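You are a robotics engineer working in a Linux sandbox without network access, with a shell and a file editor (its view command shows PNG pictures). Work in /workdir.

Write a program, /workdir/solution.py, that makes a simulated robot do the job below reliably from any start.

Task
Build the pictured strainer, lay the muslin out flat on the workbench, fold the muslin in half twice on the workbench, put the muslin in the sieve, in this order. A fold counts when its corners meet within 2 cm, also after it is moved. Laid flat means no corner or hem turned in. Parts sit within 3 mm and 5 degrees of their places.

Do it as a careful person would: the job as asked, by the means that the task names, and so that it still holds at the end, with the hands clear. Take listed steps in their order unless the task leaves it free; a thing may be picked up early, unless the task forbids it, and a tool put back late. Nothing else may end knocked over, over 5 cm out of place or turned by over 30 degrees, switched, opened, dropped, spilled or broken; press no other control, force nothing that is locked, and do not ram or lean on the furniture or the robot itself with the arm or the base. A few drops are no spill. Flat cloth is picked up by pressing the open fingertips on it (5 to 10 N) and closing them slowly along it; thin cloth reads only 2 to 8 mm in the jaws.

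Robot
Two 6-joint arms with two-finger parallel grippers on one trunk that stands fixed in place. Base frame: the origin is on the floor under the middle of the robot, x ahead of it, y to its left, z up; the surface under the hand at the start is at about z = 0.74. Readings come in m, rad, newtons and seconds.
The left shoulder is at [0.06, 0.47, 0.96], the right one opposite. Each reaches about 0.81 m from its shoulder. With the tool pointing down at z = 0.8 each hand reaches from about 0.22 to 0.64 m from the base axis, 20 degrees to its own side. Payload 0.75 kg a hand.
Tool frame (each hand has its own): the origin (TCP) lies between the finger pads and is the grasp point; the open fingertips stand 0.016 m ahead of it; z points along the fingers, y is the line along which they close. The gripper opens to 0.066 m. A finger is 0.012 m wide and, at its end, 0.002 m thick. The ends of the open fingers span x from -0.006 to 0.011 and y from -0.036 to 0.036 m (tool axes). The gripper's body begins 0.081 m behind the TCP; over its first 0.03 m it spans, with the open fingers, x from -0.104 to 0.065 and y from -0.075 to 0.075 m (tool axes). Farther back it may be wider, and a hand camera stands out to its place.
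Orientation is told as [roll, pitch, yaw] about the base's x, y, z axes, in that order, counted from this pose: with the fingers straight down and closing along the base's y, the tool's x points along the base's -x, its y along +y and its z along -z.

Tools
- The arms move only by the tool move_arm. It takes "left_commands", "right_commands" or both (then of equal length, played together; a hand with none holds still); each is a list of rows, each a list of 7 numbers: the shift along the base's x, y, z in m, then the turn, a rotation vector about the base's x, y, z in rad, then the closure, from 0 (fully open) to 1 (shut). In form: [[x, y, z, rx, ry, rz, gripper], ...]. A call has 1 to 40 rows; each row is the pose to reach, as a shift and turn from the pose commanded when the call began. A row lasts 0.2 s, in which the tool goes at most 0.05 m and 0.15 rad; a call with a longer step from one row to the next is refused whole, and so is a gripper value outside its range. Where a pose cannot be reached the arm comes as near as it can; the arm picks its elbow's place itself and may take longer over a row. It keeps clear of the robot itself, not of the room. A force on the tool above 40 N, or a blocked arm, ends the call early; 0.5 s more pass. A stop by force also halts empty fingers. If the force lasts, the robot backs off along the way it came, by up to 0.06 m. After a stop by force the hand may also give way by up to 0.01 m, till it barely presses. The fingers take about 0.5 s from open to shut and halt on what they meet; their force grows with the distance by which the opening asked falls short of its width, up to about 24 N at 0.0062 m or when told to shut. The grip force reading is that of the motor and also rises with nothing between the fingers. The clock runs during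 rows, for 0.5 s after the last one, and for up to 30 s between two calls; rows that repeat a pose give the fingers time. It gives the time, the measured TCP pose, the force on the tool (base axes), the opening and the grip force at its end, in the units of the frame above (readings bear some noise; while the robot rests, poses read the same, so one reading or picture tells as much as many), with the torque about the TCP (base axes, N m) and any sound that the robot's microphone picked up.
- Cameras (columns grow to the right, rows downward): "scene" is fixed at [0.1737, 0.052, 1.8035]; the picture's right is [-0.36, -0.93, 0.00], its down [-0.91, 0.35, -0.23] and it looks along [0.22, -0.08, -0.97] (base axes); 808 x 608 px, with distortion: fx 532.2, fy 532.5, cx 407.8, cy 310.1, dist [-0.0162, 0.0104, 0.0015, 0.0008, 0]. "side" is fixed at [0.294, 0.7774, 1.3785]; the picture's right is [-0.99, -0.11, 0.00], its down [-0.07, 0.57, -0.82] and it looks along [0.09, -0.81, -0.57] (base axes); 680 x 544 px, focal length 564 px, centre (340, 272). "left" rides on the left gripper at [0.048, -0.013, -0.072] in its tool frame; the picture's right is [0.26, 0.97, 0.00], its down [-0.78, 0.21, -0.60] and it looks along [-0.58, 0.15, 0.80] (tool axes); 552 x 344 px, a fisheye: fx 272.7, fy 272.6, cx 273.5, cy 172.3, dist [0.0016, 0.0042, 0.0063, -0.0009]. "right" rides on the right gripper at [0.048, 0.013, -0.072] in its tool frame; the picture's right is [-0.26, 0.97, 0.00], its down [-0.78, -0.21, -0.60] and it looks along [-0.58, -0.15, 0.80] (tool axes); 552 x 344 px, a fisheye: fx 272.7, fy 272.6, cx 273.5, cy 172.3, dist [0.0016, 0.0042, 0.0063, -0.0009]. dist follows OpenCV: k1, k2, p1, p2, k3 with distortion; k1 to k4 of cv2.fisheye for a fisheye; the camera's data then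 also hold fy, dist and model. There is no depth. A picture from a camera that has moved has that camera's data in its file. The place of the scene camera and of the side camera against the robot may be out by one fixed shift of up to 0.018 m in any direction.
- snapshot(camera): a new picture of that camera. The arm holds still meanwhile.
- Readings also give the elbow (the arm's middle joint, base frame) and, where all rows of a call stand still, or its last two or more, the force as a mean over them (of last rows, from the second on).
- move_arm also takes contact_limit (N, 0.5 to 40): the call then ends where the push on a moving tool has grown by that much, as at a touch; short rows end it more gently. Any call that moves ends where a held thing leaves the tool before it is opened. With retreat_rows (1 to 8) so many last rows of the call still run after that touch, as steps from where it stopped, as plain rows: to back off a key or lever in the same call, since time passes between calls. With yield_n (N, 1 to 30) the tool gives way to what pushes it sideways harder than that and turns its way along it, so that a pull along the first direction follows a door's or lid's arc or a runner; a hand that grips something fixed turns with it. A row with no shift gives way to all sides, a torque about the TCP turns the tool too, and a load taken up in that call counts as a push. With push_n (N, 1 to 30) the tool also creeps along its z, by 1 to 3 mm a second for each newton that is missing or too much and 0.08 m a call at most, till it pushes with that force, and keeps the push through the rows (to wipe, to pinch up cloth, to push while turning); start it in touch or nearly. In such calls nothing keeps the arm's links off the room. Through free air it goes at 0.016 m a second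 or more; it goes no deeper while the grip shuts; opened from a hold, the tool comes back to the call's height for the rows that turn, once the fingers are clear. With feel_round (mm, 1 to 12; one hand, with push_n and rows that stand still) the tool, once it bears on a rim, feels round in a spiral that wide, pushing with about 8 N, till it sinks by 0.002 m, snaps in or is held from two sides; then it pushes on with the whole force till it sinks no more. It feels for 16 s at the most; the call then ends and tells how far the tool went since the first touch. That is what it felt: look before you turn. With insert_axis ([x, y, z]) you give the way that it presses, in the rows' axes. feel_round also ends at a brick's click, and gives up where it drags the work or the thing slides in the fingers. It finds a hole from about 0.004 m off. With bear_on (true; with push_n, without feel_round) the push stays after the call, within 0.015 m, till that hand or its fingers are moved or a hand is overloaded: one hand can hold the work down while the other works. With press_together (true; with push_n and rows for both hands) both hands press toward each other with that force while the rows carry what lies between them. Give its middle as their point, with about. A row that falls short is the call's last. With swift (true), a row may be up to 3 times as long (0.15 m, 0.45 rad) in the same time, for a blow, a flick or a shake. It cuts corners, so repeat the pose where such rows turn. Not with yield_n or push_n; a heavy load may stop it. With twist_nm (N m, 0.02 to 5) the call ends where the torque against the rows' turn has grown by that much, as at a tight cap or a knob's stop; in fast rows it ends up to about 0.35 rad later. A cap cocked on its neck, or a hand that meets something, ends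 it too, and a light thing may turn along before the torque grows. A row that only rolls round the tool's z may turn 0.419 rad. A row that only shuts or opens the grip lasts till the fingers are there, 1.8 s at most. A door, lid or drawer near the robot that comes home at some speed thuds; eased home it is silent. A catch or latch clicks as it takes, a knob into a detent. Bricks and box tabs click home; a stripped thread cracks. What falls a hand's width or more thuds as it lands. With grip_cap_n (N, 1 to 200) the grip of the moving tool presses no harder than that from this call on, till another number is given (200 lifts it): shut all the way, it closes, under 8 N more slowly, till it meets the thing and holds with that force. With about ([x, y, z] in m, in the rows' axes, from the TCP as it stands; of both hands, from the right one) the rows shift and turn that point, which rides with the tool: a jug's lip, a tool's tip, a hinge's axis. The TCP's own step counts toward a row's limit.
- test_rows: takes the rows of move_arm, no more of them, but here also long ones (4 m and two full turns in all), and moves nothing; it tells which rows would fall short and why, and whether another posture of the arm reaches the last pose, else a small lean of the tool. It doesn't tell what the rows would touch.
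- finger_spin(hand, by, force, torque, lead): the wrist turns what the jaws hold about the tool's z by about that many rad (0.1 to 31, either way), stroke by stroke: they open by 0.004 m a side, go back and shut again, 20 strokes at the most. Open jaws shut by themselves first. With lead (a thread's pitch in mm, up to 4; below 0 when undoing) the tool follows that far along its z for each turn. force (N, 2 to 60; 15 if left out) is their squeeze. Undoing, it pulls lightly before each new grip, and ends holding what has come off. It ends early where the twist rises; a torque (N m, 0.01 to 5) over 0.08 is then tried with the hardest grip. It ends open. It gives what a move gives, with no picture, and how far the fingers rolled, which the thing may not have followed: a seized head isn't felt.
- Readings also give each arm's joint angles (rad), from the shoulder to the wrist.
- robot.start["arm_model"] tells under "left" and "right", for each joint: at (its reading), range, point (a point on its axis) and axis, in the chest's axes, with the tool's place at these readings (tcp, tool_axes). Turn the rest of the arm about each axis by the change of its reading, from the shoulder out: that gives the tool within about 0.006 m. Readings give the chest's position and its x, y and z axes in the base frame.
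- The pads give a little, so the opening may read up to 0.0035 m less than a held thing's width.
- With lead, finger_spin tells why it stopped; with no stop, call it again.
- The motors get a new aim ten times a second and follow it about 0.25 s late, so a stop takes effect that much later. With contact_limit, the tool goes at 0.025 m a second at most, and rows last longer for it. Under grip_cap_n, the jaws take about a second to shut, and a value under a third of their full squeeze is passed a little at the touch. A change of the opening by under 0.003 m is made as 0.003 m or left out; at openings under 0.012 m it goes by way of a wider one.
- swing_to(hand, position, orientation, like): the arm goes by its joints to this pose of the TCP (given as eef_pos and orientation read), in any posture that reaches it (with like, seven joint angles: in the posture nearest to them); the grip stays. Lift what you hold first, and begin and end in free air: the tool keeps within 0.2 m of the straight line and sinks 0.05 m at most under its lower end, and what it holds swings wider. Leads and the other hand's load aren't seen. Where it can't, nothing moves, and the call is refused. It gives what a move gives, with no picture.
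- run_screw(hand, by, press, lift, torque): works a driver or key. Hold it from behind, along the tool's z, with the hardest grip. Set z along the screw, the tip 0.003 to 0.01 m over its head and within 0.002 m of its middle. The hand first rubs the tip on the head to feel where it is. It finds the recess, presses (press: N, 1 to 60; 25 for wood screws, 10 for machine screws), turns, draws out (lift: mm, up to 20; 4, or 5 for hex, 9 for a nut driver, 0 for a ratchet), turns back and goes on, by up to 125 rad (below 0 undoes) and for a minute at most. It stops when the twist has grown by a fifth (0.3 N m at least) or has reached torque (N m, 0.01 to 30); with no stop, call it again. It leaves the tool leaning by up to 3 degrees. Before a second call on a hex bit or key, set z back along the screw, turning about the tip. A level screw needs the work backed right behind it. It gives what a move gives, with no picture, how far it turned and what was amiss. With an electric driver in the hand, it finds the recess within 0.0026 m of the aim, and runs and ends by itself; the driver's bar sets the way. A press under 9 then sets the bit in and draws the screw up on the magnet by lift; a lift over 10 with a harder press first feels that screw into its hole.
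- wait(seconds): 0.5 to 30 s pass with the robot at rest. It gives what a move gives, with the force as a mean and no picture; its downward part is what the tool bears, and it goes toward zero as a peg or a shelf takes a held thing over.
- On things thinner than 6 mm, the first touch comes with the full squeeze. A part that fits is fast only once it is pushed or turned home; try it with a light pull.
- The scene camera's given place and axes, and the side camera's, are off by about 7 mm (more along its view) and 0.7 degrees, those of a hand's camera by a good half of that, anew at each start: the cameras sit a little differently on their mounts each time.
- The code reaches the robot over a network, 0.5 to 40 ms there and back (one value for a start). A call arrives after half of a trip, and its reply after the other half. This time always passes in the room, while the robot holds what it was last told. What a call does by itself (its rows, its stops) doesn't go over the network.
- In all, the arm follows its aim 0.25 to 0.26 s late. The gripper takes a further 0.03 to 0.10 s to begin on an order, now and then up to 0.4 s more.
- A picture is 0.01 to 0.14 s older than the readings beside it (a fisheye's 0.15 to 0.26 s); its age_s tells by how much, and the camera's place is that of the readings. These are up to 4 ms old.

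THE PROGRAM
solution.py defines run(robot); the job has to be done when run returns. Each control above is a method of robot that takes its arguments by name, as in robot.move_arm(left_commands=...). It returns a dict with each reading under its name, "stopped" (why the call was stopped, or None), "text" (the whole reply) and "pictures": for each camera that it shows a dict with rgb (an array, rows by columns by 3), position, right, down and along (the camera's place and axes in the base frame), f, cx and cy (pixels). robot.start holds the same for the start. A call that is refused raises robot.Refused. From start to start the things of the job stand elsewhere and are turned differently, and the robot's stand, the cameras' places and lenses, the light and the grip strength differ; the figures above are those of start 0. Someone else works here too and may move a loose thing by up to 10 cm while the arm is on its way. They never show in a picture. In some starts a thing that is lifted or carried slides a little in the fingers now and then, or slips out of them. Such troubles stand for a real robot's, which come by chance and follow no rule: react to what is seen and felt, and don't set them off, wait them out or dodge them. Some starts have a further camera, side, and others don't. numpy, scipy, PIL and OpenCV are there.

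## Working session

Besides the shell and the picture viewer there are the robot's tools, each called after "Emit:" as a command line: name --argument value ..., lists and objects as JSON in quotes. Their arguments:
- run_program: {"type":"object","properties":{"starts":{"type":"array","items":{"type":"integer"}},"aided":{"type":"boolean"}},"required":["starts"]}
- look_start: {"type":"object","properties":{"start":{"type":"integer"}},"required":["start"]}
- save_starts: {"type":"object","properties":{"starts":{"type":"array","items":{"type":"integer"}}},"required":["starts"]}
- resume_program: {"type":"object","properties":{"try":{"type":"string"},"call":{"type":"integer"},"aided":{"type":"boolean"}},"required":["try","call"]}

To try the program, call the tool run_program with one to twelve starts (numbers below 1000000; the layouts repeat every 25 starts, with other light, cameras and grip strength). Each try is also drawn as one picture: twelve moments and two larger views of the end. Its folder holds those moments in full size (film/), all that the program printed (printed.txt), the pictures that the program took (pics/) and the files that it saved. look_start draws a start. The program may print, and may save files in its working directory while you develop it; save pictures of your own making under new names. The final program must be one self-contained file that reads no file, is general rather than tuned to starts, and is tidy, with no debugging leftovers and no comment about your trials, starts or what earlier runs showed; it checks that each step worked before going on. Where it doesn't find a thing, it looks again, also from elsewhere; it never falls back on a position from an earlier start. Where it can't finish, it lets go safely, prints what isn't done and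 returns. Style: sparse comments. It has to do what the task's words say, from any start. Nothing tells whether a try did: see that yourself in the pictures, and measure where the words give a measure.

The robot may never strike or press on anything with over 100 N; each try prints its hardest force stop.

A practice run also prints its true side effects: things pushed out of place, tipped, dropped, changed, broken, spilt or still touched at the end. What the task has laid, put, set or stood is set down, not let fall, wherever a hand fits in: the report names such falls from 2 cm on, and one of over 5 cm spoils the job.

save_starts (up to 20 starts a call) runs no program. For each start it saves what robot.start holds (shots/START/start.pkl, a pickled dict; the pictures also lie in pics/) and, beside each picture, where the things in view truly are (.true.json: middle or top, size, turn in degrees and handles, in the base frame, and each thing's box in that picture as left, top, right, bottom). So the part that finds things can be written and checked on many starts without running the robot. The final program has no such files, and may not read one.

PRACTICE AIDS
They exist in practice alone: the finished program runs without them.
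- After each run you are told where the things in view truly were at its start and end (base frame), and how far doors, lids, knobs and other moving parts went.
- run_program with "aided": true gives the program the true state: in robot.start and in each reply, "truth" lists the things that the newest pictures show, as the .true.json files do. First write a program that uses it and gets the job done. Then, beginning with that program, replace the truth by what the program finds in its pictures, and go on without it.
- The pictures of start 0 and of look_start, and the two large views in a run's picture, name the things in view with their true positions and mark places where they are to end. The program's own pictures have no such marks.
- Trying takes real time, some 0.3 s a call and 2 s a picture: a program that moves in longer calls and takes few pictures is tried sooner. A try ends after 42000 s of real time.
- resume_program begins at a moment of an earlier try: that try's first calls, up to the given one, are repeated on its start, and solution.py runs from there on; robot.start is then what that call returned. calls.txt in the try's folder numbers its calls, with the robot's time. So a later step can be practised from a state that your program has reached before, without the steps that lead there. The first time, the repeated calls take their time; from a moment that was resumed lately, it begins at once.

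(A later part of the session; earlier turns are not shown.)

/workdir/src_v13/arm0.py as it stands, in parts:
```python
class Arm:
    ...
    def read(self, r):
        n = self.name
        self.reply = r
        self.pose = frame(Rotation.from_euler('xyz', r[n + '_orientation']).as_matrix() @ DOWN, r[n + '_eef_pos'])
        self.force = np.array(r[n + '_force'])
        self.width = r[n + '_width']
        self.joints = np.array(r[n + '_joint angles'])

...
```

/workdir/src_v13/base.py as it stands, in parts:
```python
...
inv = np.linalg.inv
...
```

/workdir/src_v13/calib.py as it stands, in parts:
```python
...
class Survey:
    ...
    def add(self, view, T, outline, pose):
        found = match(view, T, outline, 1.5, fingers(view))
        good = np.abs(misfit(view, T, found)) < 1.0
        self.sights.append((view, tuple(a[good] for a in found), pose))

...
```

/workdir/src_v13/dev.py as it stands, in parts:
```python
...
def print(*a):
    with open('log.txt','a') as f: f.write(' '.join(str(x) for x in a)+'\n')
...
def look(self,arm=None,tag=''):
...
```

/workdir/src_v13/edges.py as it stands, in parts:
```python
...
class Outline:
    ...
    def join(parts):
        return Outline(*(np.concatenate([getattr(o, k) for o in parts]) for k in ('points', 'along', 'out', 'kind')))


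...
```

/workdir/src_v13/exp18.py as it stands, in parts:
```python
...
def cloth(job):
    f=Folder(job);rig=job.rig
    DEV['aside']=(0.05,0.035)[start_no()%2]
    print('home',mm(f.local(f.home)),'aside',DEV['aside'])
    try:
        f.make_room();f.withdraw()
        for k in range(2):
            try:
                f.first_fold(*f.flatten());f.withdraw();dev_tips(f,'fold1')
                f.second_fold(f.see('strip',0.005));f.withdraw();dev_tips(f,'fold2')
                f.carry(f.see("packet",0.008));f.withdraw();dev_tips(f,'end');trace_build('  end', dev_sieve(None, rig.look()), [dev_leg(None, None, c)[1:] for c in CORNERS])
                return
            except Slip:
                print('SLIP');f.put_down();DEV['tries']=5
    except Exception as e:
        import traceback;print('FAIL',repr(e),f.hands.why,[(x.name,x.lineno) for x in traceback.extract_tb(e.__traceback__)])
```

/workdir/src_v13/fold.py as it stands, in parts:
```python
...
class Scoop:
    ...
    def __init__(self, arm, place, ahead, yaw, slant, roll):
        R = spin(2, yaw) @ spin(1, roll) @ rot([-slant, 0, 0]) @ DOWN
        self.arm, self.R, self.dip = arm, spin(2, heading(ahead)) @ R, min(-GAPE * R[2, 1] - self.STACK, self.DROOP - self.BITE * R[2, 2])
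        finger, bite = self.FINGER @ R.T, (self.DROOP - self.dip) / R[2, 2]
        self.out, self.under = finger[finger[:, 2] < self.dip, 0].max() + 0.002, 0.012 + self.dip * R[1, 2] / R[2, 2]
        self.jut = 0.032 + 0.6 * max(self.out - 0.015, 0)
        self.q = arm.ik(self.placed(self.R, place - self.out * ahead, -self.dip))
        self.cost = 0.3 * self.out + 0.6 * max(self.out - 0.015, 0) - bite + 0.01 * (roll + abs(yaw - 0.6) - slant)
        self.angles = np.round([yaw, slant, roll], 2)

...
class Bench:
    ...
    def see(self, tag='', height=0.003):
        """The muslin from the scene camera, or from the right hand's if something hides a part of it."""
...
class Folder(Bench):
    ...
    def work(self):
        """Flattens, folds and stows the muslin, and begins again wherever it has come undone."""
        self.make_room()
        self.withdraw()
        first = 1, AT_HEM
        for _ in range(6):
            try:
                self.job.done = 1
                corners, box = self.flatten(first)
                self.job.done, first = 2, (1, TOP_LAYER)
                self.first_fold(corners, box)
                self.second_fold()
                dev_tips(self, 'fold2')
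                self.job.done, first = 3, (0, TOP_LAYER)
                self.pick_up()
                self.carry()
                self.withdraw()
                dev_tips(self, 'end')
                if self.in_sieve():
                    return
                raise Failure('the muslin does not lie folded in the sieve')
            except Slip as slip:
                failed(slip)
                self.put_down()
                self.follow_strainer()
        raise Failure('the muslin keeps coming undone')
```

```bash
cd /workdir && cat src/build.py src/job.py
```

```text
RACK = [(-0.126, w) for w in (-0.15, -0.09, -0.03, 0.03)]
SEAT = BOARD + 0.111
DEPTH = SOCKET_TOP - SOCKET_FLOOR
CORNERS = ((1, -1), (1, 1), (-1, -1), (-1, 1))
GRIP = 0.049
LEVEL = [0.01, 0.01, 0.0015, 0.006, 0.006, 0.05]
RING = Outline.join([circle(DEPTH * UP, 0.0111, RISE, 48), circle(DEPTH * UP, 0.0168, STEP, 48)])


def leaning(p, yaw, lean):
    return frame(spin(2, yaw) @ spin(1, -lean) @ DOWN, p)


def strain_at(arm, T, rise):
    """How awkward it is for an arm to work at a pose and above it: stretched out, or with its wrist nearly straight."""
    cost = 0.0
    for P in (T, shifted(T, rise * UP)):
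        q = arm.ik(P)
        if not arm.reaches(P, 0.03) or q[4] < 0.33:
            return np.inf
        cost = max(cost, 0.7 * (0.95 - q[2]), 0.5 * (0.6 - q[4]))
    return cost


def plumb(T, p):
    """T stood upright at p by the least turn."""
    axis = np.cross(T[:3, 2], UP)
    return frame(rot(unit(axis) * np.arcsin(min(norm(axis), 1))) @ T[:3, :3], p)


def sieve_hull(T):
    return apply(T, np.vstack([square(SIEVE, z, STEP).points for z in (0, SIEVE_TALL)]))


class Builder:
    def __init__(self, job):
        self.job, self.rig = job, job.rig
        self.planted, self.racked, self.taken = [], list(RACK), {}

    def slot(self, place):
        return apply(self.job.board, [*place, 0])

    def socket(self, corner):
        return apply(self.job.stand, [corner[0] * SOCKET, corner[1] * SOCKET, SOCKET_FLOOR])

    def behind_legs(self, view, hidden):
        for corner in self.planted:
            cover(view, leg_hull(frame(np.eye(3), self.socket(corner))), hidden)
        return hidden

    def see_held_leg(self, view, arm, held):
        """The leg's pose in the hand, where it may have slid or pivoted about the closing line."""
        across = unit(np.cross([0, 1, 0], held[:3, 2]))
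        leg = arm.pose @ frame(np.column_stack([across, np.cross(held[:3, 2], across), held[:3, 2]]), held[:3, 3])
        fits = []
        for shift, slide, pivot in ((0.002, 0.007, 0.04), (0.007, 0.025, 0.3)):
            fits.append(fit_leg(view, leg, inv(held)[2, 3], (shift, 0.002), slide, (0.04, pivot)))
            if fits[0][1] > 0.8:
                break
        leg, seen = fits[0] if fits[-1][1] < fits[0][1] + 0.1 else fits[-1]
        return inv(arm.pose) @ leg, seen

    def see_ring(self, view, floor, hidden, span):
        ring, seen = settle_on(view, RING, frame(np.eye(3), floor), [0.003] * 2 + [1e-5] * 4, [(span, 0.0005)] * 2 + [FIXED] * 4, hidden, (3, 2))
        return ring[:3, 3], seen

    def see_socket(self, view, corner, hidden, span):
        """Where the hand's camera has a socket's floor, or None."""
        middle = [corner[0] * SOCKET, corner[1] * SOCKET, SOCKET_FLOOR]
        pivot = frame(np.eye(3), middle)
        grid = [(span, 0.0015), (span, 0.0015), FIXED, FIXED, FIXED, (4 * span, 0.012)]
        both = Outline.join([STAND_EDGES.moved(inv(pivot)), RING])
        rough, share = settle_on(view, both, self.job.stand @ pivot, [0.01, 0.01, 0.0005, 0.003, 0.003, 0.05], grid, self.behind_legs(view, hidden))
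        floor, seen = self.see_ring(view, rough[:3, 3], hidden, 0.0015)
        trace_build('  socket', view.number, round(share, 2), round(seen, 2), (rough[:3, 3] - self.socket(corner)) * 1000)
        if share + seen < 0.8:
            return None
        self.job.stand = level(flat(rough @ inv(pivot)), BOARD)
        return floor if seen > 0.4 else rough[:3, 3]

    def things(self, but=None):
        """Points on the legs that stand about."""
        feet = [self.socket(c) for c in self.planted] + [self.slot(p) for p in self.racked if p != but]
        return np.reshape([p + z * UP for p in feet for z in (0.04, 0.06, 0.08, 0.1, 0.115)], (-1, 3))

    def best_yaw(self, arm, foot, lean, things):
        """Cost and yaw of the best way to have a leaning hand round a leg that stands at a place."""
        ways = [(np.inf, 0.0)]
        for aside in np.arange(-1.0, 1.01, 0.2):
            T = leaning(foot + GRIP * UP, arm.bearing(foot) + aside, lean)
            cost = strain_at(arm, T, 0.09)
            if np.isfinite(cost):
                room = min(clearance(shifted(T, z * UP), things) for z in (0, 0.02))
                ways.append((cost + 0.2 * abs(aside) + 30 * max(0.02 - room, 0), arm.bearing(foot) + aside))
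        return min(ways)

    def plan_leg(self, corner):
        """Arm, place in the rack, lean and yaw for taking a leg to a socket."""
        ways = []
        for arm in self.rig.arms:
            for lean in np.arange(0.1, 0.8, 0.06):
                cost = self.best_yaw(arm, self.socket(corner), lean, self.things())[0] + 0.5 * lean + 2 * max(lean - 0.45, 0)
                for place in self.racked * bool(np.isfinite(cost)):
                    more, yaw = self.best_yaw(arm, self.slot(place), lean, self.things(place))
                    ways.append((cost + 0.5 * more, arm, place, lean, yaw))
        best = min(ways, key=lambda way: way[0], default=[np.inf])
        if not np.isfinite(best[0]):
            raise Failure('no leg is in reach for one of the sockets')
        trace_build('corner', corner, best[1].name, round(best[3], 2), self.rig.clock, best[0])
        return best[1:]

    def clear_off(self, arm, width=0.046):
        self.rig.jaws({arm: width})
        self.rig.go(arm, shifted(arm.pose, max(BOARD + LEG + 0.03 - arm.p[2], 0.01) * UP))

    def take_leg(self, arm, foot, yaw, lean):
        """Grips a standing leg and lifts it; gives its pose in the hand."""
        rig, leg = self.rig, frame(rotz(yaw), foot)
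        above = leaning(foot + (LEG + 0.03) * UP, yaw, lean)
        rig.go(arm, shifted(arm.pose, max(above[2, 3] - arm.p[2], 0) * UP), above, step=0.048, grip=0.35)
        for span in (0.012, 0.004):
            view = rig.look(arm)
            leg, seen = fit_leg(view, leg, 0.0, (span, span), 0.004, (0.0, 0.0), 0.012)
            if seen < 0.6:
                askew = fit_leg(view, frame(rotz(yaw), foot), 0.006, (0.004, 0.004), 0.004, (0.24, 0.24), 0.012)
                leg, seen = askew if askew[1] > seen + 0.08 else (leg, seen)
            trace_build('  leg seen', round(seen, 2), (leg[:3, 3] - foot) * 1000)
            if seen < 0.45:
                return None
            grasp = leaning(at(apply(leg, GRIP * UP), foot[2] + GRIP), yaw, lean)
            if apart(arm.pose, grasp)[0] > 0.002:
                rig.go(arm, shifted(grasp, max(arm.p[2] - grasp[2, 3], 0) * UP), grasp, step=0.025)
        rig.jaws({arm: 0}, 3)
        if not 0.014 < arm.width < 0.022:
            return None
        held, self.taken[arm] = inv(arm.pose) @ leg, arm.pose
        held = nudge([0, 0, 0, np.arctan(held[1, 2] / held[2, 2]), 0, 0]) @ held
        held[1, 3] = 0
        rig.go(arm, shifted(arm.pose, 0.025 * UP), step=0.012)
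        return held

    def survey_socket(self, arm, held, corner, lean):
        """Holds the leg over or beside its socket, where the hand's camera sees the ring; gives the socket's floor."""
        rig, floor = self.rig, self.socket(corner)
        cost, yaw = self.best_yaw(arm, floor, lean, self.things())
        if not np.isfinite(cost):
            return None
        view = rig.look(arm)
        hidden = cover(view, leg_hull(arm.pose @ held), fingers(view))
        over = plumb(level([0, 0, yaw - yaw_and_tilt(arm.pose)[0]]) @ arm.pose @ held, floor + 0.052 * UP) @ inv(held)

        def merit(T):
            pixels = view.project(apply(arm.pose @ inv(T), RING.points + floor))
            return np.mean(view.inside(pixels, 8) & (sample(hidden, pixels[None])[0] == 0)) - 4 * apart(T, over)[0]

        spots = [shifted(over, rotz(yaw) @ [a, b, 0]) for a in np.arange(-0.03, 0.021, 0.01) for b in np.arange(-0.03, 0.031, 0.01)]
        spot = max((T for T in spots if arm.reaches(T, 0.02) and gap_to(T, self.things()) > 0.014), key=merit, default=over)
        path = np.linspace((arm.pose @ held)[:3, 3], (spot @ held)[:3, 3], 30)
        crowded = norm((path[:, None] - self.things())[..., :2]).min(initial=1.0) < 0.045
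        lifted = shifted(arm.pose, max(BOARD + (LEG + 0.025 if crowded else 0.065) - path[0, 2], 0) * UP)
        rig.go(arm, lifted, shifted(spot, ((lifted - spot)[2, 3] if crowded else 0.008) * UP), spot)
        view = rig.look(arm)
        return self.see_socket(view, corner, cover(view, leg_hull(arm.pose @ held), fingers(view)), 0.012)

    def align_leg(self, arm, held, floor, aside, corner):
        """Brings the held leg plumb over a socket, with an offset; gives its pose in the hand and the pose it is to have."""
        leg = plumb(arm.pose @ held, floor)
        self.rig.go(arm, *(shifted(leg, z * UP) @ inv(held) for z in (0.052, DEPTH + 0.016)), step=0.02)
        for k in range(7):
            view = self.rig.look(arm)
            held, seen = self.see_held_leg(view, arm, held)
            if arm.width < 0.014 or seen < 0.4:
                return None
            now = arm.pose @ held
            ring, sure = self.see_ring(view, floor, cover(view, leg_hull(now), fingers(view)), 0.005)
            floor = ring if sure > 0.45 else floor
            leg, off = plumb(now, floor + aside), now[:3, 3] - floor - aside
            trace_build('  hover', view.number, round(seen, 2), round(sure, 2), 'off', off * 1000, 'held', held[:3, 3] * 1000, 'tilt', np.degrees(now[:2, 2]), dev_leg(self, view, corner))
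            if k == 6 or (norm(off[:2]) < 0.0006 + 0.0001 * k and DEPTH + 0.002 < off[2] < DEPTH + 0.013 and norm(now[:2, 2]) < 0.02):
                return held, leg
            self.rig.ease_down(arm, shifted(leg, (DEPTH + 0.007) * UP) @ inv(held))

    def sink_leg(self, arm, held, leg):
        """Works the held leg down with a light, circling push, since a hard one wedges it; gives how high its foot stays."""
        def height():
            return (arm.pose @ held - leg)[2, 3]

        for _ in range(4):
            top = height()
            radius = np.array([-0.004, 0.002] if top > DEPTH - 0.006 else [-0.002, 0.001])
            helix = [[*toward(0.9 * k) * radius * min(0.5 + k / 10, 1, 14 - k), max(top - 0.002 - 0.0005 * k, 0)] for k in range(15)]
            self.rig.play({arm: [shifted(leg, rotz(arm.bearing(arm.p)) @ d) @ inv(held) for d in helix]}, forces={arm: [-1.5 * UP] * 15})
            held = self.see_held_leg(self.rig.look(arm), arm, held)[0]
            trace_build('  felt', (arm.pose @ held - leg)[:3, 3] * 1000)
            if height() < 0.006 or top - height() < 0.002:
                break
        return height()

    def insert_leg(self, arm, held, corner, lean):
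        """Gets the held leg's foot into a socket; gives the pose that it is to have and its height above that, or None if it is lost."""
        for aside in (0.0, 0.0, 0.0015, -0.0015, 0.0, 0.003, -0.003, 0.0):
            floor = self.survey_socket(arm, held, corner, lean)
            if floor is None and arm.width > 0.014:
                self.job.relocate()
            aside *= at(toward(arm.bearing(arm.p)), 0.0)
            aligned = floor is not None and self.align_leg(arm, held, floor, aside, corner)
            if arm.width < 0.014:
                return None
            if aligned:
                held, leg = aligned
                self.rig.go(arm, shifted(leg, (DEPTH - 0.01) * UP) @ inv(held), step=0.004, gain=0)
                trace_build('  probe', (arm.pose @ held - leg)[:3, 3] * 1000)
                height = self.sink_leg(arm, held, shifted(leg, -aside))
                if height < DEPTH - 0.005:
                    return shifted(leg, -aside), height
                self.rig.go(arm, shifted(leg, (DEPTH + 0.016) * UP) @ inv(held), step=0.008)
        raise Failure('a leg does not go into its socket')

    def plant_leg(self, arm, held, corner, lean):
        rig, inserted = self.rig, self.insert_leg(arm, held, corner, lean)
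        if inserted is None:
            return False
        leg, height = inserted
        for k in range(3):
            rig.jaws({arm: 0.026}, 2)
            if height < 0.009 or k == 2:
                break
            T, seen = fit_leg(rig.look(arm), shifted(leg, height / 2 * UP), DEPTH, (0.005, 0.005), height / 2 + 0.004, (0.1, 0.1), DEPTH)
            trace_build('  caged', round(seen, 2), (T - leg)[2, 3] * 1000)
            if seen < 0.5 or T[2, 3] - leg[2, 3] < 0.007:
                break
            rig.jaws({arm: 0}, 2)
            height = self.sink_leg(arm, inv(arm.pose) @ T, leg)
        self.clear_off(arm)
        return self.stands(arm, leg)

    def stands(self, arm, leg):
        """Whether a leg stands at its place, as the hand's camera has it from above or from further back."""
        middle, back = apply(leg, LEG / 2 * UP), -toward(arm.bearing(arm.p))
        for away in (0.0, 0.13, 0.18):
            if away:
                self.rig.go(arm, shifted(arm.pose, 0.02 * UP), peer(arm, middle + at(away * back, 0.2), middle))
            T, seen = fit_leg(self.rig.look(arm), leg, 0.0, (0.004 + 0.02 * away,) * 2, 0.025, (0.06, 0.06), DEPTH)
            trace_build('  planted', round(seen, 2), (T[:3, 3] - leg[:3, 3]) * 1000, np.degrees(T[:2, 2]), away)
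            if seen > 0.6 and abs(T[2, 3] - leg[2, 3]) < 0.015:
                return True
        return False

    def legs(self):
        missed = []
        while len(self.planted) < 4:
            corner = CORNERS[len(self.planted)]
            arm, place, lean, yaw = self.plan_leg(corner)
            self.job.park(self.rig.other(arm))
            held = self.take_leg(arm, self.slot(place), yaw, lean)
            if held is not None or missed.count(place) > 1:
                self.racked.remove(place)
            if held is not None and self.plant_leg(arm, held, corner, lean):
                self.planted.append(corner)
            else:
                missed.append(place)
                self.clear_off(arm)
                self.job.relocate()

    def see_sieve(self, view, T, grid, sigma, hidden):
        return settle_on(view, sieve_outline(apply(inv(T), view.eye)), T, sigma, grid, hidden, (6, 4, 3, 2))

    def sieve_grips(self, sieve):
        """Ways to carry the sieve by a wall: cost, arm, its pose in the sieve, and the sieve's quarter turns on the legs."""
        seat = shifted(self.job.stand, (SEAT - BOARD) * UP)
        legs = np.array([self.socket(c)[:2] for c in self.planted])
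        for arm in self.rig.arms:
            for wall in range(4):
                for yaw in (0, np.pi):
                    local = quarter(wall) @ frame(rotz(yaw), [0, SIEVE - SIEVE_WALL / 2, SIEVE_TALL - 0.003])
                    for k in range(4):
                        ends = [sieve @ local, seat @ quarter(k) @ local]
                        twist = [abs(wrap(heading(T[:, 0]) - arm.bearing(T[:3, 3]))) for T in ends]
                        if max(twist) < 1.4 and norm(legs - ends[0][:2, 3]).min() > 0.11:
                            for lean in np.arange(0, 0.8, 0.06):
                                hand = leaning(np.zeros(3), 0, lean)
                                cost = 0.5 * strain_at(arm, ends[0] @ hand, 0.15) + strain_at(arm, ends[1] @ hand, 0.05)
                                yield cost + 0.6 * lean + 0.1 * sum(twist) + 0.3 * apart(*ends)[1], arm, local @ hand, k

    def watch(self, arms, sieve, span):
        """Poses of the sieve and the stand from the scene camera and some hands' cameras together."""
        views = [self.rig.look(arm) for arm in arms] + [self.rig.look()]
        masks = [fingers(view) for view in views]
        grid = [(span, 0.002)] * 3 + [(4 * span, 0.015)] * 2 + [FIXED]
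        sieve, _ = self.see_sieve(views[0], sieve, grid, [0.005] * 3 + [0.03] * 3, masks[0])
        stand, sights = self.job.stand, []
        for k, (view, mask) in enumerate(zip(views, masks)):
            def eye(x, k=k, view=view):
                return inv(view.pose @ nudge(x[9 + 6 * k:15 + 6 * k]))

            def base(x, eye=eye):
                return eye(x) @ stand @ level(x[6:9])

            under = cover(view, sieve_hull(sieve), mask.copy())
            sights += [(view, sieve_outline(apply(inv(sieve), view.eye)), mask, lambda x, eye=eye: eye(x) @ sieve @ nudge(x)),
                       (view, STAND_EDGES, self.behind_legs(view, under.copy()), base)]
            if view.fisheye:
                sights.append((view, legs_outline(apply(inv(stand), view.eye)), under, base))
        sigma = [0.005] * 3 + [0.03] * 3 + [0.003, 0.003, 0.02] + ([0.002] * 3 + [0.008] * 3) * len(arms) + [0.0005] * 6
        x, _, found = refine(sights, np.zeros(len(sigma)), sigma, (6, 4, 3, 2))
        self.job.stand = stand @ level(x[6:9])
        self.counts = [len(f[0]) for f in found]
        self.view = views[-1]
        return sieve @ nudge(x)

    def misplaced(self, sieve):
        """How far each of the sieve's holes is from its place on the legs."""
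        seat = shifted(self.job.stand, (SEAT - BOARD) * UP)
        seat = seat @ quarter(round(heading((inv(seat) @ sieve)[:, 0]) / (np.pi / 2)))
        holes = at(np.array(CORNERS) * SOCKET, 0.0)
        E = inv(seat) @ sieve
        trace_build('  watch', self.view.number, self.counts, 'off', (sieve - seat)[:3, 3] * 1000, np.degrees(rotvec(E[:3, :3])), dev_sieve(self, self.view))
        return seat, apply(sieve, holes) - apply(seat, holes)

    def take_sieve(self):
        """Grips the sieve by a wall; gives the arm, its pose in the sieve, and the sieve's quarter turns on the legs."""
        rig = self.rig
        sieve, seen = find_sieve(rig.look())
        cost, arm, local, turns = min(self.sieve_grips(sieve), key=lambda way: way[0], default=[np.inf] * 4)
        if not np.isfinite(cost):
            return None
        trace_build('sieve', seen, arm.name, cost, local[:3, 3], turns, rig.clock)
        rig.go(arm, shifted(sieve @ local, 0.17 * UP), shifted(sieve @ local, 0.1 * UP), step=0.048, grip=0.45)
        for height in (0.032, 0.0):
            view = rig.look(arm)
            new, seen = self.see_sieve(view, sieve, [(0.012, 0.001), (0.012, 0.001), FIXED, FIXED, FIXED, (0.036, 0.006)], LEVEL, fingers(view))
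            trace_build('  seen', seen, (new - sieve)[:3, 3] * 1000, np.degrees(rotvec(new[:3, :3] @ sieve[:3, :3].T)))
            if seen < (0.28 if apart(new, sieve)[0] < 0.004 + 0.1 * height else 0.48):
                break
            sieve = new
            rig.go(arm, shifted(sieve @ local, (arm.pose - sieve @ local)[2, 3] * UP), shifted(sieve @ local, height * UP), step=0.01 + height / 2)
            if rig.halted:
                break
        else:
            rig.jaws({arm: 0}, 3)
            trace_build('  width', arm.width)
            if 0.004 < arm.width < 0.013:
                self.taken[arm] = arm.pose
                return arm, inv(sieve) @ arm.pose, turns
        self.clear_off(arm, 0.036)
        return None

    def lower_sieve(self, arms, local, aside):
        """Lines the held sieve up over the legs and works it down part of the way; gives its seat, its offsets and the hand's pose in it."""
        arm = arms[1]
        for i in range(6):
            sieve = self.watch(arms, arm.pose @ inv(local), 0.004 if i else 0.008)
            seat, off = self.misplaced(sieve)
            local = inv(sieve) @ arm.pose
            if norm((off - aside)[:, :2]).max() < 0.0015 + 0.0002 * i and np.ptp(off[:, 2]) < 0.004 and off[:, 2].max() < 0.04:
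                break
            self.rig.ease_down(arm, shifted(seat, aside + 0.033 * UP) @ local)
        goal = shifted(seat, aside + 0.005 * UP)
        self.rig.go(arm, goal @ local, step=0.005, gain=0)
        for radius in (0.0035, 0.006, 0.0):
            sieve = self.watch(arms, arm.pose @ inv(local), 0.008)
            seat, off = self.misplaced(sieve)
            if off[:, 2].max() < 0.013 or not radius:
                return seat, off, inv(sieve) @ arm.pose
            circling = [level(radius * min(k / 4, 1, 5 - k / 4) * np.r_[toward(0.9 * k), 4 * np.sin(0.55 * k)]) for k in range(1, 21)]
            self.rig.play({arm: [goal @ T @ local for T in circling]}, gain=0)

    def mount_sieve(self, arm, local, turns):
        """Sets the held sieve on the legs while the other hand's camera watches; tells whether it sits."""
        rig, stand, watcher = self.rig, self.job.stand, self.rig.other(arm)
        rig.go(arm, shifted(arm.pose, 0.03 * UP), shifted(arm.pose, 0.16 * UP), step=0.02)
        if arm.width < 0.004:
            self.clear_off(arm)
            return False
        post = peer(watcher, apply(stand, [-0.26, 0.2 * watcher.side, 0.26]), apply(stand, [0, 0, 0.07]))
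        rig.move({arm: [shifted(stand, (SEAT - BOARD + 0.048) * UP) @ quarter(turns) @ local], watcher: [post]})
        for k in range(9):
            if arm.width < 0.004:
                break
            seat, off, local = self.lower_sieve((watcher, arm), local, 0.003 * (k > 0) * at(toward(1.4 + 2.4 * k), 0.0))
            if off[:, 2].max() < 0.013:
                rig.go(arm, shifted(seat, -0.001 * UP) @ local, step=0.005, gain=0)
                rig.jaws({arm: 0.036}, 2)
                rig.go(arm, shifted(arm.pose, 0.08 * UP))
                sieve = self.watch((watcher, arm), seat, 0.006)
                seat, off = self.misplaced(sieve)
                if np.abs(off[:, 2]).max() < 0.009 and norm(off[:, :2]).max() < 0.008:
                    return True
                rig.go(arm, sieve @ local, step=0.025)
                rig.jaws({arm: 0}, 3)
            rig.go(arm, shifted(arm.pose, 0.025 * UP), shifted(seat, 0.04 * UP) @ local, step=0.01)
        else:
            raise Failure('the sieve does not go on the legs')
        self.clear_off(arm)
        return False

    def sieve(self):
        for _ in range(8):
            self.job.relocate()
            hold = self.take_sieve()
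            if hold and self.mount_sieve(*hold):
                self.job.park()
                trace_build('  end', dev_sieve(self, self.rig.look()), [dev_leg(self, None, c)[1:] for c in CORNERS])
                return
        raise Failure('the sieve is not on the legs')

    def work(self):
        self.job.calibrate()
        dev_save(self.job)
        self.legs()
        self.sieve()

    def put_down(self):
        """Takes a part that is still in a hand back to where it was taken from."""
        for arm, T in self.taken.items():
            if arm.grip == 1 and arm.width > 0.004:
                self.job.park(self.rig.other(arm))
                self.rig.go(arm, *(shifted(P, (SEAT + 0.1 - P[2, 3]) * UP) for P in (arm.pose, T)), shifted(T, 0.03 * UP), step=0.025)
                self.rig.go(arm, T, step=0.006, gain=0)
                self.clear_off(arm, 0.036)


class Job:
    def __init__(self, robot):
        self.rig = Rig(robot)
        self.left, self.right = self.rig.arms
        self.stand = self.board = None
        self.done = 0

    def rest(self, arm):
        return frame(rotz(arm.side * 0.2) @ DOWN, [0.22, arm.side * 0.55, 1.1])

    def park(self, *arms):
        arms = [arm for arm in arms or self.rig.arms if apart(arm.pose, self.rest(arm))[0] > 0.03 or not arm.synced]
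        paths = {arm: [shifted(arm.pose, max(1.0 - arm.p[2], 0) * UP), self.rest(arm)] for arm in arms if arm.synced or arm.p[2] < 0.97}
        if paths:
            self.rig.move(paths, step=0.048)
        for arm in arms:
            if not arm.synced:
                self.rig.swing(arm, self.rest(arm))

    def calibrate(self):
        for _ in range(3):
            self.park()
            self.rig.scene_pose = None
            scene = self.rig.look()
            stand, seen = find_stand(scene)
            if seen < 0.45:
                continue
            survey = Survey(self.rig, scene, stand)
            for arm in self.rig.arms:
                good = survey.calibrate(arm)
                self.park(arm)
                if not good:
                    break
            else:
                self.stand, self.board = survey.part(0, survey.x), survey.part(1, survey.x)
                return
        raise Failure('the drip stand was not found')

    def relocate(self):
        """Parks the hands and follows the stand and the board if they have been moved."""
        self.park()
        view = self.rig.look()
        near = locate(view, STAND_EDGES, flat(self.stand), BOARD, 0.009, 0.06)
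        stand, seen = near if near[1] > 0.55 else max(near, find_stand(view), key=lambda fit: fit[1])
        if seen > 0.4 and norm(apply(stand, STAND_EDGES.points) - apply(self.stand, STAND_EDGES.points)).max() > 0.003:
            self.stand = stand
        board, sure = locate(view, BOARD_EDGES, flat(self.board), BOARD, 0.009, 0.06)
        if sure < 0.5:
            board, sure = locate(view, BOARD_EDGES, flat(self.stand @ BOARD_FROM_STAND), BOARD, 0.03, 0.15)
        trace_build('relocate', seen, sure, (stand - self.stand)[:2, 3] * 1000, (board - self.board)[:2, 3] * 1000)
        if sure > 0.5 and apart(board, self.board)[0] > 0.003:
            self.board = board
```

```bash
cd /workdir && grep -n -E "print\(|trace_build|dev_|DEV|mm\(|side\(|tag|\.number|self\.counts|self\.view|failed\(|report\(" src/base.py src/edges.py src/arm.py src/reach.py src/parts.py src/calib.py src/cloth.py; head -20 src/base.py; cat ed.py; cat eg.sh; python3 -c "import pyflakes" ; python3 --version
```

```text
src/base.py:133:    def inside(self, pixels, margin=2):
src/edges.py:63:    return px, n * np.where(side < 0, -1, 1)[:, None], view.inside(px, 3) & (q[:, 2] > 0.01)
import contextlib
import copy
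import itertools
import re

import cv2
import numpy as np
from scipy import ndimage, optimize
from scipy.spatial.transform import Rotation

BENCH = 0.74
TIP = 0.016
GAPE = 0.066
UP = np.array([0.0, 0.0, 1.0])
DOWN = np.diag([-1.0, 1.0, -1.0])


class Failure(Exception):
    pass

class Ed:
    def __init__(s,name): s.name='/workdir/src/'+name;s.t=open(s.name).read()
    def __enter__(s): return s
    def __exit__(s,e,*a):
        if not e: open(s.name,'w').write(s.t)
    def sub(s,a,b):
        assert s.t.count(a)==1,(s.t.count(a),a);s.t=s.t.replace(a,b)
    def span(s,a,b,new):
        i=s.t.index(a);j=s.t.index(b,i) if b else len(s.t);s.t=s.t[:i]+new+s.t[j:]
#!/bin/bash
# endgame summary
cd /workdir
for d in runs/$1_start*; do echo -n "== ${d##*start}: "; grep -E "^built|RAW1|FOLD2|END|half|shade|scooped|FAIL|behind|sieve|Not" $d/log.txt | tr -s ' ' | sed -E 's/ home.*//; s/\[ /[/g; s/np.(float|int)64//g; s/^(FOLD2|END) [0-9]+ \[[^]]*\]/\1/' | cut -c1-110 | tr '\n' ';'; echo; done
Python 3.13.15Traceback (most recent call last):
  File "<string>", line 1, in <module>
    import pyflakes
ModuleNotFoundError: No module named 'pyflakes'
```

```bash
cd /workdir && cat src/cloth.py src/reach.py
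```

```text
SIDE = 0.272


def cross(a, b):
    return a[..., 0] * b[..., 1] - a[..., 1] * b[..., 0]


def turned(v, a):
    return v @ spin(2, a)[:2, :2].T


def line_through(points):
    fit = cv2.fitLine(np.float32(points * 1000), cv2.DIST_L1, 0, 0.01, 0.01).ravel().astype(float)
    return fit[2:] / 1000, fit[:2]


def meeting(first, second):
    (p, d), (q, e) = first, second
    return p + d * cross(q - p, e) / (cross(d, e) or 1e-9)


def creamy(view):
    """How much each pixel looks like the muslin rather than the bench, the wood or the robot."""
    a, b, light = tints(view).transpose(2, 0, 1)
    return ramp(a, 0.04, 0.18) * ramp(a - 0.5 * b, 0.44, 0.36) * ramp(light - 3 * b, -1.1, -0.7)


def green(view):
    return ramp(tints(view)[..., 0], 0.13, 0.07)


def largest(mask):
    labels, n = ndimage.label(cv2.morphologyEx(mask.astype(np.uint8), cv2.MORPH_OPEN, np.ones((3, 3), np.uint8)))
    return ndimage.binary_fill_holes(labels == 1 + np.argmax(np.bincount(labels.ravel())[1:])) if n else None


class Corner:
    """A point of a silhouette, the direction into the cloth, the outline's turn there, and the slant at which to pinch it."""

    def __init__(self, p, inward, turn=np.pi / 2, slant=0.0):
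        self.p, self.inward, self.turn, self.slant = p, inward, turn, slant

    def slanted(self, slant):
        return Corner(self.p, self.inward, self.turn, slant)


class Patch:
    """The muslin's silhouette, as an anticlockwise line of points a millimetre apart; free marks those beside bare bench."""

    def __init__(self, plan, mask, bare):
        self.plan, self.mask, self.bare, self.area = plan, np.float32(mask), np.float32(bare * ~mask), mask.sum() * plan.step ** 2
        self.middle = plan.world(np.argwhere(mask).mean(0)[::-1])
        rim = max(cv2.findContours(mask.astype(np.uint8), cv2.RETR_EXTERNAL, cv2.CHAIN_APPROX_NONE)[0], key=len)[:, 0]
        rim = ndimage.gaussian_filter1d(plan.world(rim), 1.5, axis=0, mode='wrap')
        rim = rim if cross(rim, np.roll(rim, -1, 0)).sum() > 0 else rim[::-1]
        rim = np.vstack([rim, rim[:1]])
        run = np.r_[0, np.cumsum(norm(np.diff(rim, axis=0)))]
        self.rim = np.stack([np.interp(np.arange(0, run[-1], 0.001), run, rim[:, k]) for k in (0, 1)], -1)
        self.along = unit(np.roll(self.rim, -4, 0) - np.roll(self.rim, 4, 0))
        outside = self.rim + 0.005 * self.along[:, ::-1] * [1, -1]
        self.free = sample(self.bare, plan.cell(outside)[None], cv2.BORDER_CONSTANT)[0] > 0.5

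    def corners(self, n=15, least=0.5):
        back, ahead = np.roll(self.rim, n, 0) - self.rim, np.roll(self.rim, -n, 0) - self.rim
        turn = np.arctan2(cross(-back, ahead), np.sum(-back * ahead, -1))
        peaks = np.flatnonzero((turn == ndimage.maximum_filter1d(turn, 2 * n - 5, mode='wrap')) & (turn > least))
        return [Corner(self.rim[i], unit(unit(back[i]) + unit(ahead[i])), turn[i]) for i in peaks]

    def edge(self, a, b, reach, trim=0.15):
        """The points of the outline that run along the middle of a line."""
        way = unit(b - a)
        share = (self.rim - a) @ way / norm(b - a)
        return self.rim[self.free & (np.abs(share - 0.5) < 0.5 - trim) & (np.abs(cross(way, self.rim - a)) < reach) & (self.along @ way > 0.8)]

    def quad(self, first):
        """Where the four sides would meet if they ran on straight, anticlockwise from the corner that lies furthest one way."""
        box = cv2.boxPoints(cv2.minAreaRect(np.float32(self.rim * 1000))).astype(float) / 1000
        box = box if cross(box[1] - box[0], box[2] - box[1]) > 0 else box[::-1]
        box, lines = np.roll(box, -np.argmax(box @ first), 0), []
        for a, b in zip(box, np.roll(box, -1, 0)):
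            points = self.edge(a, b, 0.05)
            lines.append(line_through(points if len(points) > 30 else np.array([a, b])))
        return np.array([meeting(lines[k], lines[k - 1]) for k in range(4)])

    def square(self, first):
        """The square that the cloth would fill if it lay flat, anticlockwise from the corner that lies furthest one way."""
        rim, out = self.rim[::3], self.along[::3, ::-1] * [1, -1]

        def place(axis):
            s = rim @ axis
            ends = s.min() + SIDE / 2, s.max() - SIDE / 2
            middles = np.arange(min(ends) - 0.02, max(ends) + 0.02, 0.002)
            beyond = np.abs(s - middles[:, None]) - SIDE / 2
            score = np.sum((np.abs(out @ axis) > 0.97) * (1 - 0.2 * out @ first) * np.exp(-(beyond / 0.004) ** 2) - (beyond > 0.007), 1)
            return score.max(), middles[np.argmax(score)] * axis

        angles = np.radians(np.arange(180))
        scores, middles = zip(*map(place, toward(angles).T))
        k = np.argmax(np.add(scores[:90], scores[90:]))
        middle, axes = middles[k] + middles[k + 90], SIDE / 2 * toward(angles[[k, k + 90]]).T

        def shape(x):
            return np.array([[1 + x[3], x[5] + x[2]], [x[5] - x[2], 1 + x[4]]]) @ axes

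        def beyond(x):
            return (np.abs((rim - middle - x[:2]) @ inv(shape(x))).max(1) - 1) * SIDE / 2

        x, _ = solve(beyond, np.zeros(6), [0.01, 0.01, 0.05, 0.01, 0.01, 0.006], np.full(len(rim), 8e3), 0.005)
        box = middle + x[:2] + np.array([[1, 1], [-1, 1], [-1, -1], [1, -1]]) @ shape(x)
        return np.roll(box, -np.argmax(box @ first), 0)

    def align(self, box, reach, turn=1e-4, sides=(0, 1, 2, 3)):
        """A box moved so that some of its sides lie on the outline."""
        rows, misses, middle = [np.zeros(3)], [0.0], box.mean(0)
        for k in sides:
            points, normal = self.edge(box[k], box[k - 3], reach, 0.07), turned(unit(box[k - 3] - box[k]), np.pi / 2)
            rows += [[*normal, cross(p - middle, normal)] for p in points]
            misses += list((points - box[k]) @ normal)
        x, rows = np.zeros(3), np.array(rows)
        for scale in (reach, 0.005):
            x, _ = solve(lambda x: rows @ x - misses, x, [reach / 2, reach / 2, turn], np.full(len(rows), 2e4), scale)
        return middle + x[:2] + turned(box - middle, x[2])

    def flaws(self, box, reach=SIDE / 2):
        """For each corner of a box, the side of a square as large as what the cloth lacks or has too much near it."""
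        cells = np.stack(np.meshgrid(*[np.arange(-0.02, reach, 0.001)] * 2), -1)
        depth, out = cells.min(-1), []
        for k, p in enumerate(box):
            sides = box[[k - 1, k - 3]] - p
            filled, bare = (sample(layer, self.plan.cell(p + cells @ unit(sides))) for layer in (self.mask, self.bare))
            wrong = bare * (depth > 0.003 + 0.02 * cells.max(-1)) + filled * (depth < -0.005)
            out.append(0.001 * np.sqrt(np.sum(wrong * np.all(cells < norm(sides) / 2, -1))))
        return np.array(out)

    def tip(self, p, inward):
        """The outermost point of the outline along a line through p."""
        return Corner(self.rim[np.argmin((self.rim - p) @ inward + 0.7 * np.abs(cross(inward, self.rim - p)))], inward)

    def tips(self, quad):
        return [self.tip(p, unit(unit(quad[k - 1] - p) + unit(quad[k - 3] - p))) for k, p in enumerate(quad)]

    def bluntness(self, corner):
        """How far a corner stays short of where the hems on either side of it would meet."""
        around = np.roll(self.rim, -np.argmin(norm(self.rim - corner.p)), 0)
        return (corner.p - meeting(line_through(around[18:50]), line_through(around[-50:-18]))) @ corner.inward

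    def confirm(self, corner, reach):
        """A corner from another picture, as this one has it if it shows it well."""
        seen = self.tip(corner.p, corner.inward)
        around = np.argmin(norm(self.rim - seen.p)) + np.arange(-5, 6)
        clear = norm(seen.p - corner.p) < reach and self.free[around % len(self.free)].mean() > 0.7
        return Corner(seen.p, corner.inward, corner.turn, corner.slant) if clear else corner


# The hand as boxes in the tool's frame: fingers, knuckles, rail, both camera mounts and wrist.
HAND_BOXES = np.array([[[-0.011, -0.024, -0.025], [0.011, 0.024, -0.005]], [[-0.022, -0.05, -0.081], [0.022, 0.05, -0.03]],
                       [[-0.037, -0.075, -0.115], [0.037, 0.075, -0.081]], [[0.0, -0.028, -0.1], [0.066, 0.028, -0.06]],
                       [[-0.108, -0.03, -0.14], [0.0, 0.03, -0.078]], [[-0.04, -0.045, -0.24], [0.04, 0.045, -0.115]]])
HAND_PLAY = np.array([0, 0, 0, 0, 0.013, 0.003])
HAND_CORNERS = np.array([[box[i, 0], box[j, 1], box[k, 2]] for box in HAND_BOXES for i in (0, 1) for j in (0, 1) for k in (0, 1)])


def tilted(yaw, tilt):
    """Orientations with the fingers turned by yaw about the vertical and then swung out by the level vector tilt."""
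    yaw, tilt = np.atleast_1d(yaw), np.atleast_2d(tilt)
    return rot(at(tilt[:, ::-1] * [1, -1], 0.0)) @ rot(yaw[:, None] * UP) @ DOWN


def yaw_and_tilt(T):
    tilt = unit(T[:2, 2]) * np.arccos(np.clip(-T[2, 2], -1, 1))
    return heading(DOWN @ tilted(0.0, tilt)[0].T @ -T[:3, 0]), tilt


def tip_of(T):
    return apply(T, [0, 0, TIP])


def rocked(T, e, angle):
    """T turned about its fingertips so that the finger on the side of e goes down."""
    R = rot(angle * np.cross(UP, e)) @ T[:3, :3]
    return frame(R, tip_of(T) - TIP * R[:, 2])


def span_at(height):
    """How far out from the shoulder the wrist gets at a height above it."""
    steep = HIGH[1] + KINK - 0.02
    drop = UPPER * np.cos(steep) - height
    hanging = UPPER * np.sin(steep) + np.sqrt(np.maximum(FORE ** 2 - drop ** 2, 0))
    return np.where(drop > 0.04, hanging, np.sqrt(np.maximum(0.596 ** 2 - height ** 2, 0)))


def gap_to(T, points):
    local = apply(inv(T), points[norm(points - T[:3, 3]) < 0.3])[:, None]
    beyond = np.maximum(HAND_BOXES[:, 0] - local, local - HAND_BOXES[:, 1])
    return (norm(np.maximum(beyond, 0)) + np.minimum(beyond.max(-1), 0) - HAND_PLAY).min(initial=1.0)


def clearance(T, points):
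    """How far a hand stays from the bench, from the robot's own stand and from some points."""
    x, _, z = apply(T, HAND_CORNERS[8:]).T
    return min(gap_to(T, points), z.min() - BENCH + 0.004, np.maximum(x - 0.172, z - 0.89).min())


def forearms_gap(arms, poses):
    lines = [np.linspace(*arm.chain(arm.ik(T))[0][1:], 9) for arm, T in zip(arms, poses)]
    return min(gap_to(poses[0], lines[1]) - 0.04, gap_to(poses[1], lines[0]) - 0.04, norm(lines[0][:, None] - lines[1]).min() - 0.08)


def hand_gaps(first, second):
    """For all pairs of two hands' poses, the widest gap that a plane between them leaves."""
    line = second[0, :3, 3] - first[0, :3, 3]
    if norm(line[:2]) > 0.4:
        return np.ones((len(first), len(second)))
    turn, rise = (a.ravel() for a in np.meshgrid(heading(line) + np.arange(-0.9, 1, 0.3), np.arange(-0.9, 1, 0.225)))
    normals = at((toward(turn) * np.cos(rise)).T, np.sin(rise))
    a, b = (np.float32((HAND_CORNERS @ T[:, :3, :3].transpose(0, 2, 1) + T[:, None, :3, 3]) @ normals.T) for T in (first, second))
    return (b.min(1)[None] - a.max(1)[:, None]).max(-1)


class Wish:
    """A place for the fingertips with the yaw and tilt that would suit best.

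    With level the closing line stays level; work gives the poses that the hand will take there, which must be free too."""

    def __init__(self, tip, yaw, tilt, level=False, last=None, turns=(-1.2, 1.2), flip=False, work=lambda T: [T]):
        self.tip, self.yaw, self.tilt = tip, yaw, np.asarray(tilt, float)
        self.level, self.last, self.turns, self.flip, self.work = level, last, turns, flip, work


class Hands:
    """Leads the fingertips along paths, turning and leaning the hands as reach and obstacles demand."""

    def __init__(self, rig, obstacles):
        self.rig, self.obstacles = rig, obstacles

    def options(self, arm, wish):
        """Poses for a wish with their costs and shortfalls, the cheapest first."""
        bearing, tilt = arm.bearing(wish.tip), wish.tilt
        yaw = np.clip(wish.yaw, bearing - 2.65, bearing + 2.65)
        step = 0.1 if wish.level else 0.2
        yaws = yaw + step * np.arange(round(wish.turns[0] / step), round(wish.turns[1] / step) + 1)
        yaws = np.r_[yaws, [bearing] * int(yaws[0] < bearing < yaws[-1]), *[yaws + a for a in (-np.pi, np.pi) if wish.flip]]
        yaws = yaws[np.abs(yaws - bearing) < 2.7]
        if wish.level:
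            yaws, leans = (g.ravel() for g in np.meshgrid(yaws, np.arange(-0.95, 0.96, 0.05)))
            tilts = toward(yaws).T * leans[:, None]
        else:
            tilts = [lean * toward(bearing + np.arange(-1.2, 1.21, 0.2)).T for lean in np.arange(0.1, 1.7, 0.1)]
            tilts += [tilt + r * toward(np.arange(8) * np.pi / 4).T for r in (0.1, 0.25)]
            tilts = np.vstack([tilt, [0, 0], *tilts] + ([wish.last[1]] if wish.last else []))
            yaws, tilts = np.repeat(yaws, len(tilts)), np.tile(tilts, (len(yaws), 1))
        R = tilted(yaws, tilts)
        pads = wish.tip - TIP * R[:, :, 2] + 0.005 * np.abs(R[:, 2, :1]) * UP
        wrist = pads - R @ (PAD + [0, 0, HAND]) - arm.shoulder
        short = np.maximum(norm(wrist[:, :2]) - np.minimum(span_at(wrist[:, 2] - 0.035 * wish.level), span_at(wrist[:, 2]) - 0.012 * wish.level), 0)
        pads -= short[:, None] * at(unit(wrist[:, :2]), 0.0)
        cost = np.abs(wrap(yaws - yaw, np.pi)) + 0.6 * (np.abs(yaws - yaw) > np.pi / 2) + norm(tilts - tilt) + 100 * short + arm.awkward(R, pads)
        if wish.last:
            cost += 0.5 * np.abs(yaws - wish.last[0]) + 0.7 * norm(tilts - wish.last[1])
        best = np.argsort(cost)[:400]
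        poses = np.tile(np.eye(4), (len(best), 1, 1))
        poses[:, :3, :3], poses[:, :3, 3] = R[best], pads[best]
        return cost[best], poses, short[best]

    def stances(self, wishes, strict=False):
        """Poses for one or both hands that keep clear of things and of each other."""
        arms = self.rig.arms
        costs, poses, shorts = zip(*(self.options(arm, wishes[arm]) if arm in wishes else (np.zeros(1), arm.pose[None], np.zeros(1)) for arm in arms))
        gaps = hand_gaps(*poses)
        total, rooms = costs[0][:, None] + costs[1] + 200 * np.maximum(0.014 - gaps, 0), {}
        while True:
            pair = np.unravel_index(np.argmin(total), total.shape)
            chosen = [poses[0][pair[0]], poses[1][pair[1]]]
            if not np.isfinite(total[pair]):
                raise Failure('a place is out of reach')
            fresh = [k for k, arm in enumerate(arms) if arm in wishes and (arm, pair[k]) not in rooms]
            for k in fresh:
                work = wishes[arms[k]].work(chosen[k])
                room = rooms[arms[k], pair[k]] = min(min(clearance(T, self.obstacles), float(arms[k].reaches(T))) for T in work)
                cost = 40 * max(0.012 - room, 0) + 300 * max(0.004 - room, 0) + 2 * (room <= 0) if arms[k].reaches(chosen[k]) else np.inf
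                (total.T if k else total)[pair[k]] += cost
            if not fresh:
                if pair in rooms or len(rooms) > 900:
                    break
                rooms[pair] = forearms_gap(arms, chosen)
                total[pair] += 200 * max(0.012 - rooms[pair], 0)
        if strict and (gaps[pair] < 0.007 or any(shorts[k][pair[k]] > 0.003 or rooms.get((arm, pair[k]), 1) < 0.001 for k, arm in enumerate(arms))):
            raise Failure('a place is out of reach')
        return {arm: T for arm, T in zip(arms, chosen) if arm in wishes}

    def route(self, routes):
        """Each route lists places for the fingertips and ends in a pose; gives poses in which the hands turn evenly on the way."""
        places = {arm: np.array([arm.tip, *way, tip_of(T)]) for arm, (way, T) in routes.items()}
        marks = np.r_[0, np.cumsum(np.max([norm(np.diff(p, axis=0)) for p in places.values()], 0) + 1e-6)]
        times = np.concatenate([[0]] + [np.linspace(a, b, int(np.ceil((b - a) / 0.04)) + 1)[1:] for a, b in zip(marks, marks[1:])])
        steps = [{arm: arm.pose for arm in routes}] + [{arm: T for arm, (_, T) in routes.items()}] * (len(times) - 1)

        def attitude(arm, T):
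            yaw, tilt = yaw_and_tilt(T)
            return np.r_[arm.bearing(T[:3, 3]) + wrap(yaw - arm.bearing(T[:3, 3])), tilt]

        def swept(A, B):
            return [between(A, B, t) for t in (0, 0.35, 0.7)]

        def wish(arm, i, neighbour, careful):
            first, final, last = (attitude(arm, steps[k][arm]) for k in (0, -1, neighbour))
            now = first + np.clip(1.4 * times[i] / marks[-1] - 0.15, 0, 1) * (final - first)
            now += 0.6 * careful * (last - now)
            return Wish(np.array([np.interp(times[i], marks, c) for c in places[arm].T]), now[0], now[1:], last=(last[0], last[1:]),
                        work=lambda T: swept(T, steps[neighbour][arm]) if careful else [T])

        inner = range(1, len(times) - 1)
        for i in inner:
            steps[i] = self.stances({arm: wish(arm, i, i - 1, False) for arm in routes})
        for side in (1, -1):
            for i in inner[::-side]:
                tight = {arm: min(clearance(T, self.obstacles) for T in swept(steps[i][arm], steps[i + side][arm])) < 0.002 for arm in routes}
                if any(tight.values()):
                    steps[i] = self.stances({arm: wish(arm, i, i + side, tight[arm]) for arm in routes})
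        return {arm: [step[arm] for step in steps[1:]] for arm in routes}

    def travel(self, routes, step=0.04, **options):
        return self.rig.move(self.route(routes), step, **options)
```

```bash
cd /workdir && cat > strip.py <<'EOF'
import ast,re,sys,builtins
t=''.join(open(f'/workdir/src/{n}.py').read() for n in 'base edges arm reach parts calib cloth job build fold main'.split())
def dev(s):
    if isinstance(s,ast.Expr) and isinstance(s.value,ast.Call):
        n=ast.unparse(s.value.func)
        return n in('print','trace_build','side','failed','self.rig.look') or n.startswith(('dev_','DEV'))
    if isinstance(s,ast.Assign): return ast.unparse(s.targets[0]) in('self.counts','self.view','self.angles') and 'views[-1]' in ast.unparse(s)+'views[-1]'*(ast.unparse(s.targets[0])!='self.view') or ast.unparse(s)=='E = inv(seat) @ sieve'
    if isinstance(s,ast.If): return all(map(dev,s.body)) and not s.orelse
    return False
drop=set()
for s in ast.walk(ast.parse(t)):
    if isinstance(s,ast.stmt) and dev(s): drop|=set(range(s.lineno-1,s.end_lineno))
t=''.join(l for i,l in enumerate(t.splitlines(True)) if i not in drop)
for a,b in [(r" and dev_count\(\)",""),(r"report\(","print("),(r"except Slip as slip","except Slip"),(r"look\(None, ('\w+'|tag)\)","look()"),
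  (r"look\(([\w.]+), ('\w+'|tag)\)",r"look(\1)"),(r"\.see\('\w+'(, )?",".see("),(r", tag='\w*'",""),(r"(close_up\(.*), '\w+'\)",r"\1)")]:
    t=re.sub(a,b,t)
t=re.sub(r'\n{4,}','\n\n\n',t)
out=sys.argv[1] if len(sys.argv)>1 else '/workdir/final.py'
open(out,'w').write(t)
tree=ast.parse(t)
words=re.findall(r'\w+',t)
from collections import Counter
C=Counter(words)
defs=set()
for n in ast.walk(tree):
    if isinstance(n,(ast.FunctionDef,ast.ClassDef)): defs.add(n.name)
    if isinstance(n,ast.Name) and isinstance(n.ctx,ast.Store): defs.add(n.id)
    if isinstance(n,ast.Attribute) and isinstance(n.ctx,ast.Store): defs.add(n.attr)
    if isinstance(n,ast.arg): defs.add(n.arg)
    if isinstance(n,ast.alias): defs.add(n.asname or n.name)
    if isinstance(n,ast.ExceptHandler) and n.name: defs.add(n.name)
print('lines',t.count('\n'),'used once',[d for d in defs if C[d]==1])
print('undefined',{n.id for n in ast.walk(tree) if isinstance(n,ast.Name) and n.id not in defs and not hasattr(builtins,n.id)})
for f in ast.walk(tree):
    if isinstance(f,ast.FunctionDef):
        st={n.id for n in ast.walk(f) if isinstance(n,ast.Name) and isinstance(n.ctx,ast.Store)}|{a.arg for a in f.args.args}
        ld={n.id for n in ast.walk(f) if isinstance(n,ast.Name) and isinstance(n.ctx,ast.Load)}
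        if st-ld-{'_','self'}: print('unused in',f.name,st-ld-{'_','self'})
print('longest',max(map(len,t.splitlines())))
EOF
python3 strip.py; grep -n -E "'(state|heap|land|half|final|packet|jut)'|print" final.py
```

```text
2458:        print(f"Not done: {', '.join(STEPS[job.done:])} ({trouble}).")Traceback (most recent call last):
  File "/workdir/strip.py", line 20, in <module>
    tree=ast.parse(t)
    return compile(source, filename, mode, flags,
                   _feature_version=feature_version, optimize=optimize)
  File "<unknown>", line 2217
    self.put_down()
    ^^^^
IndentationError: expected an indented block after 'except' statement on line 2216
```

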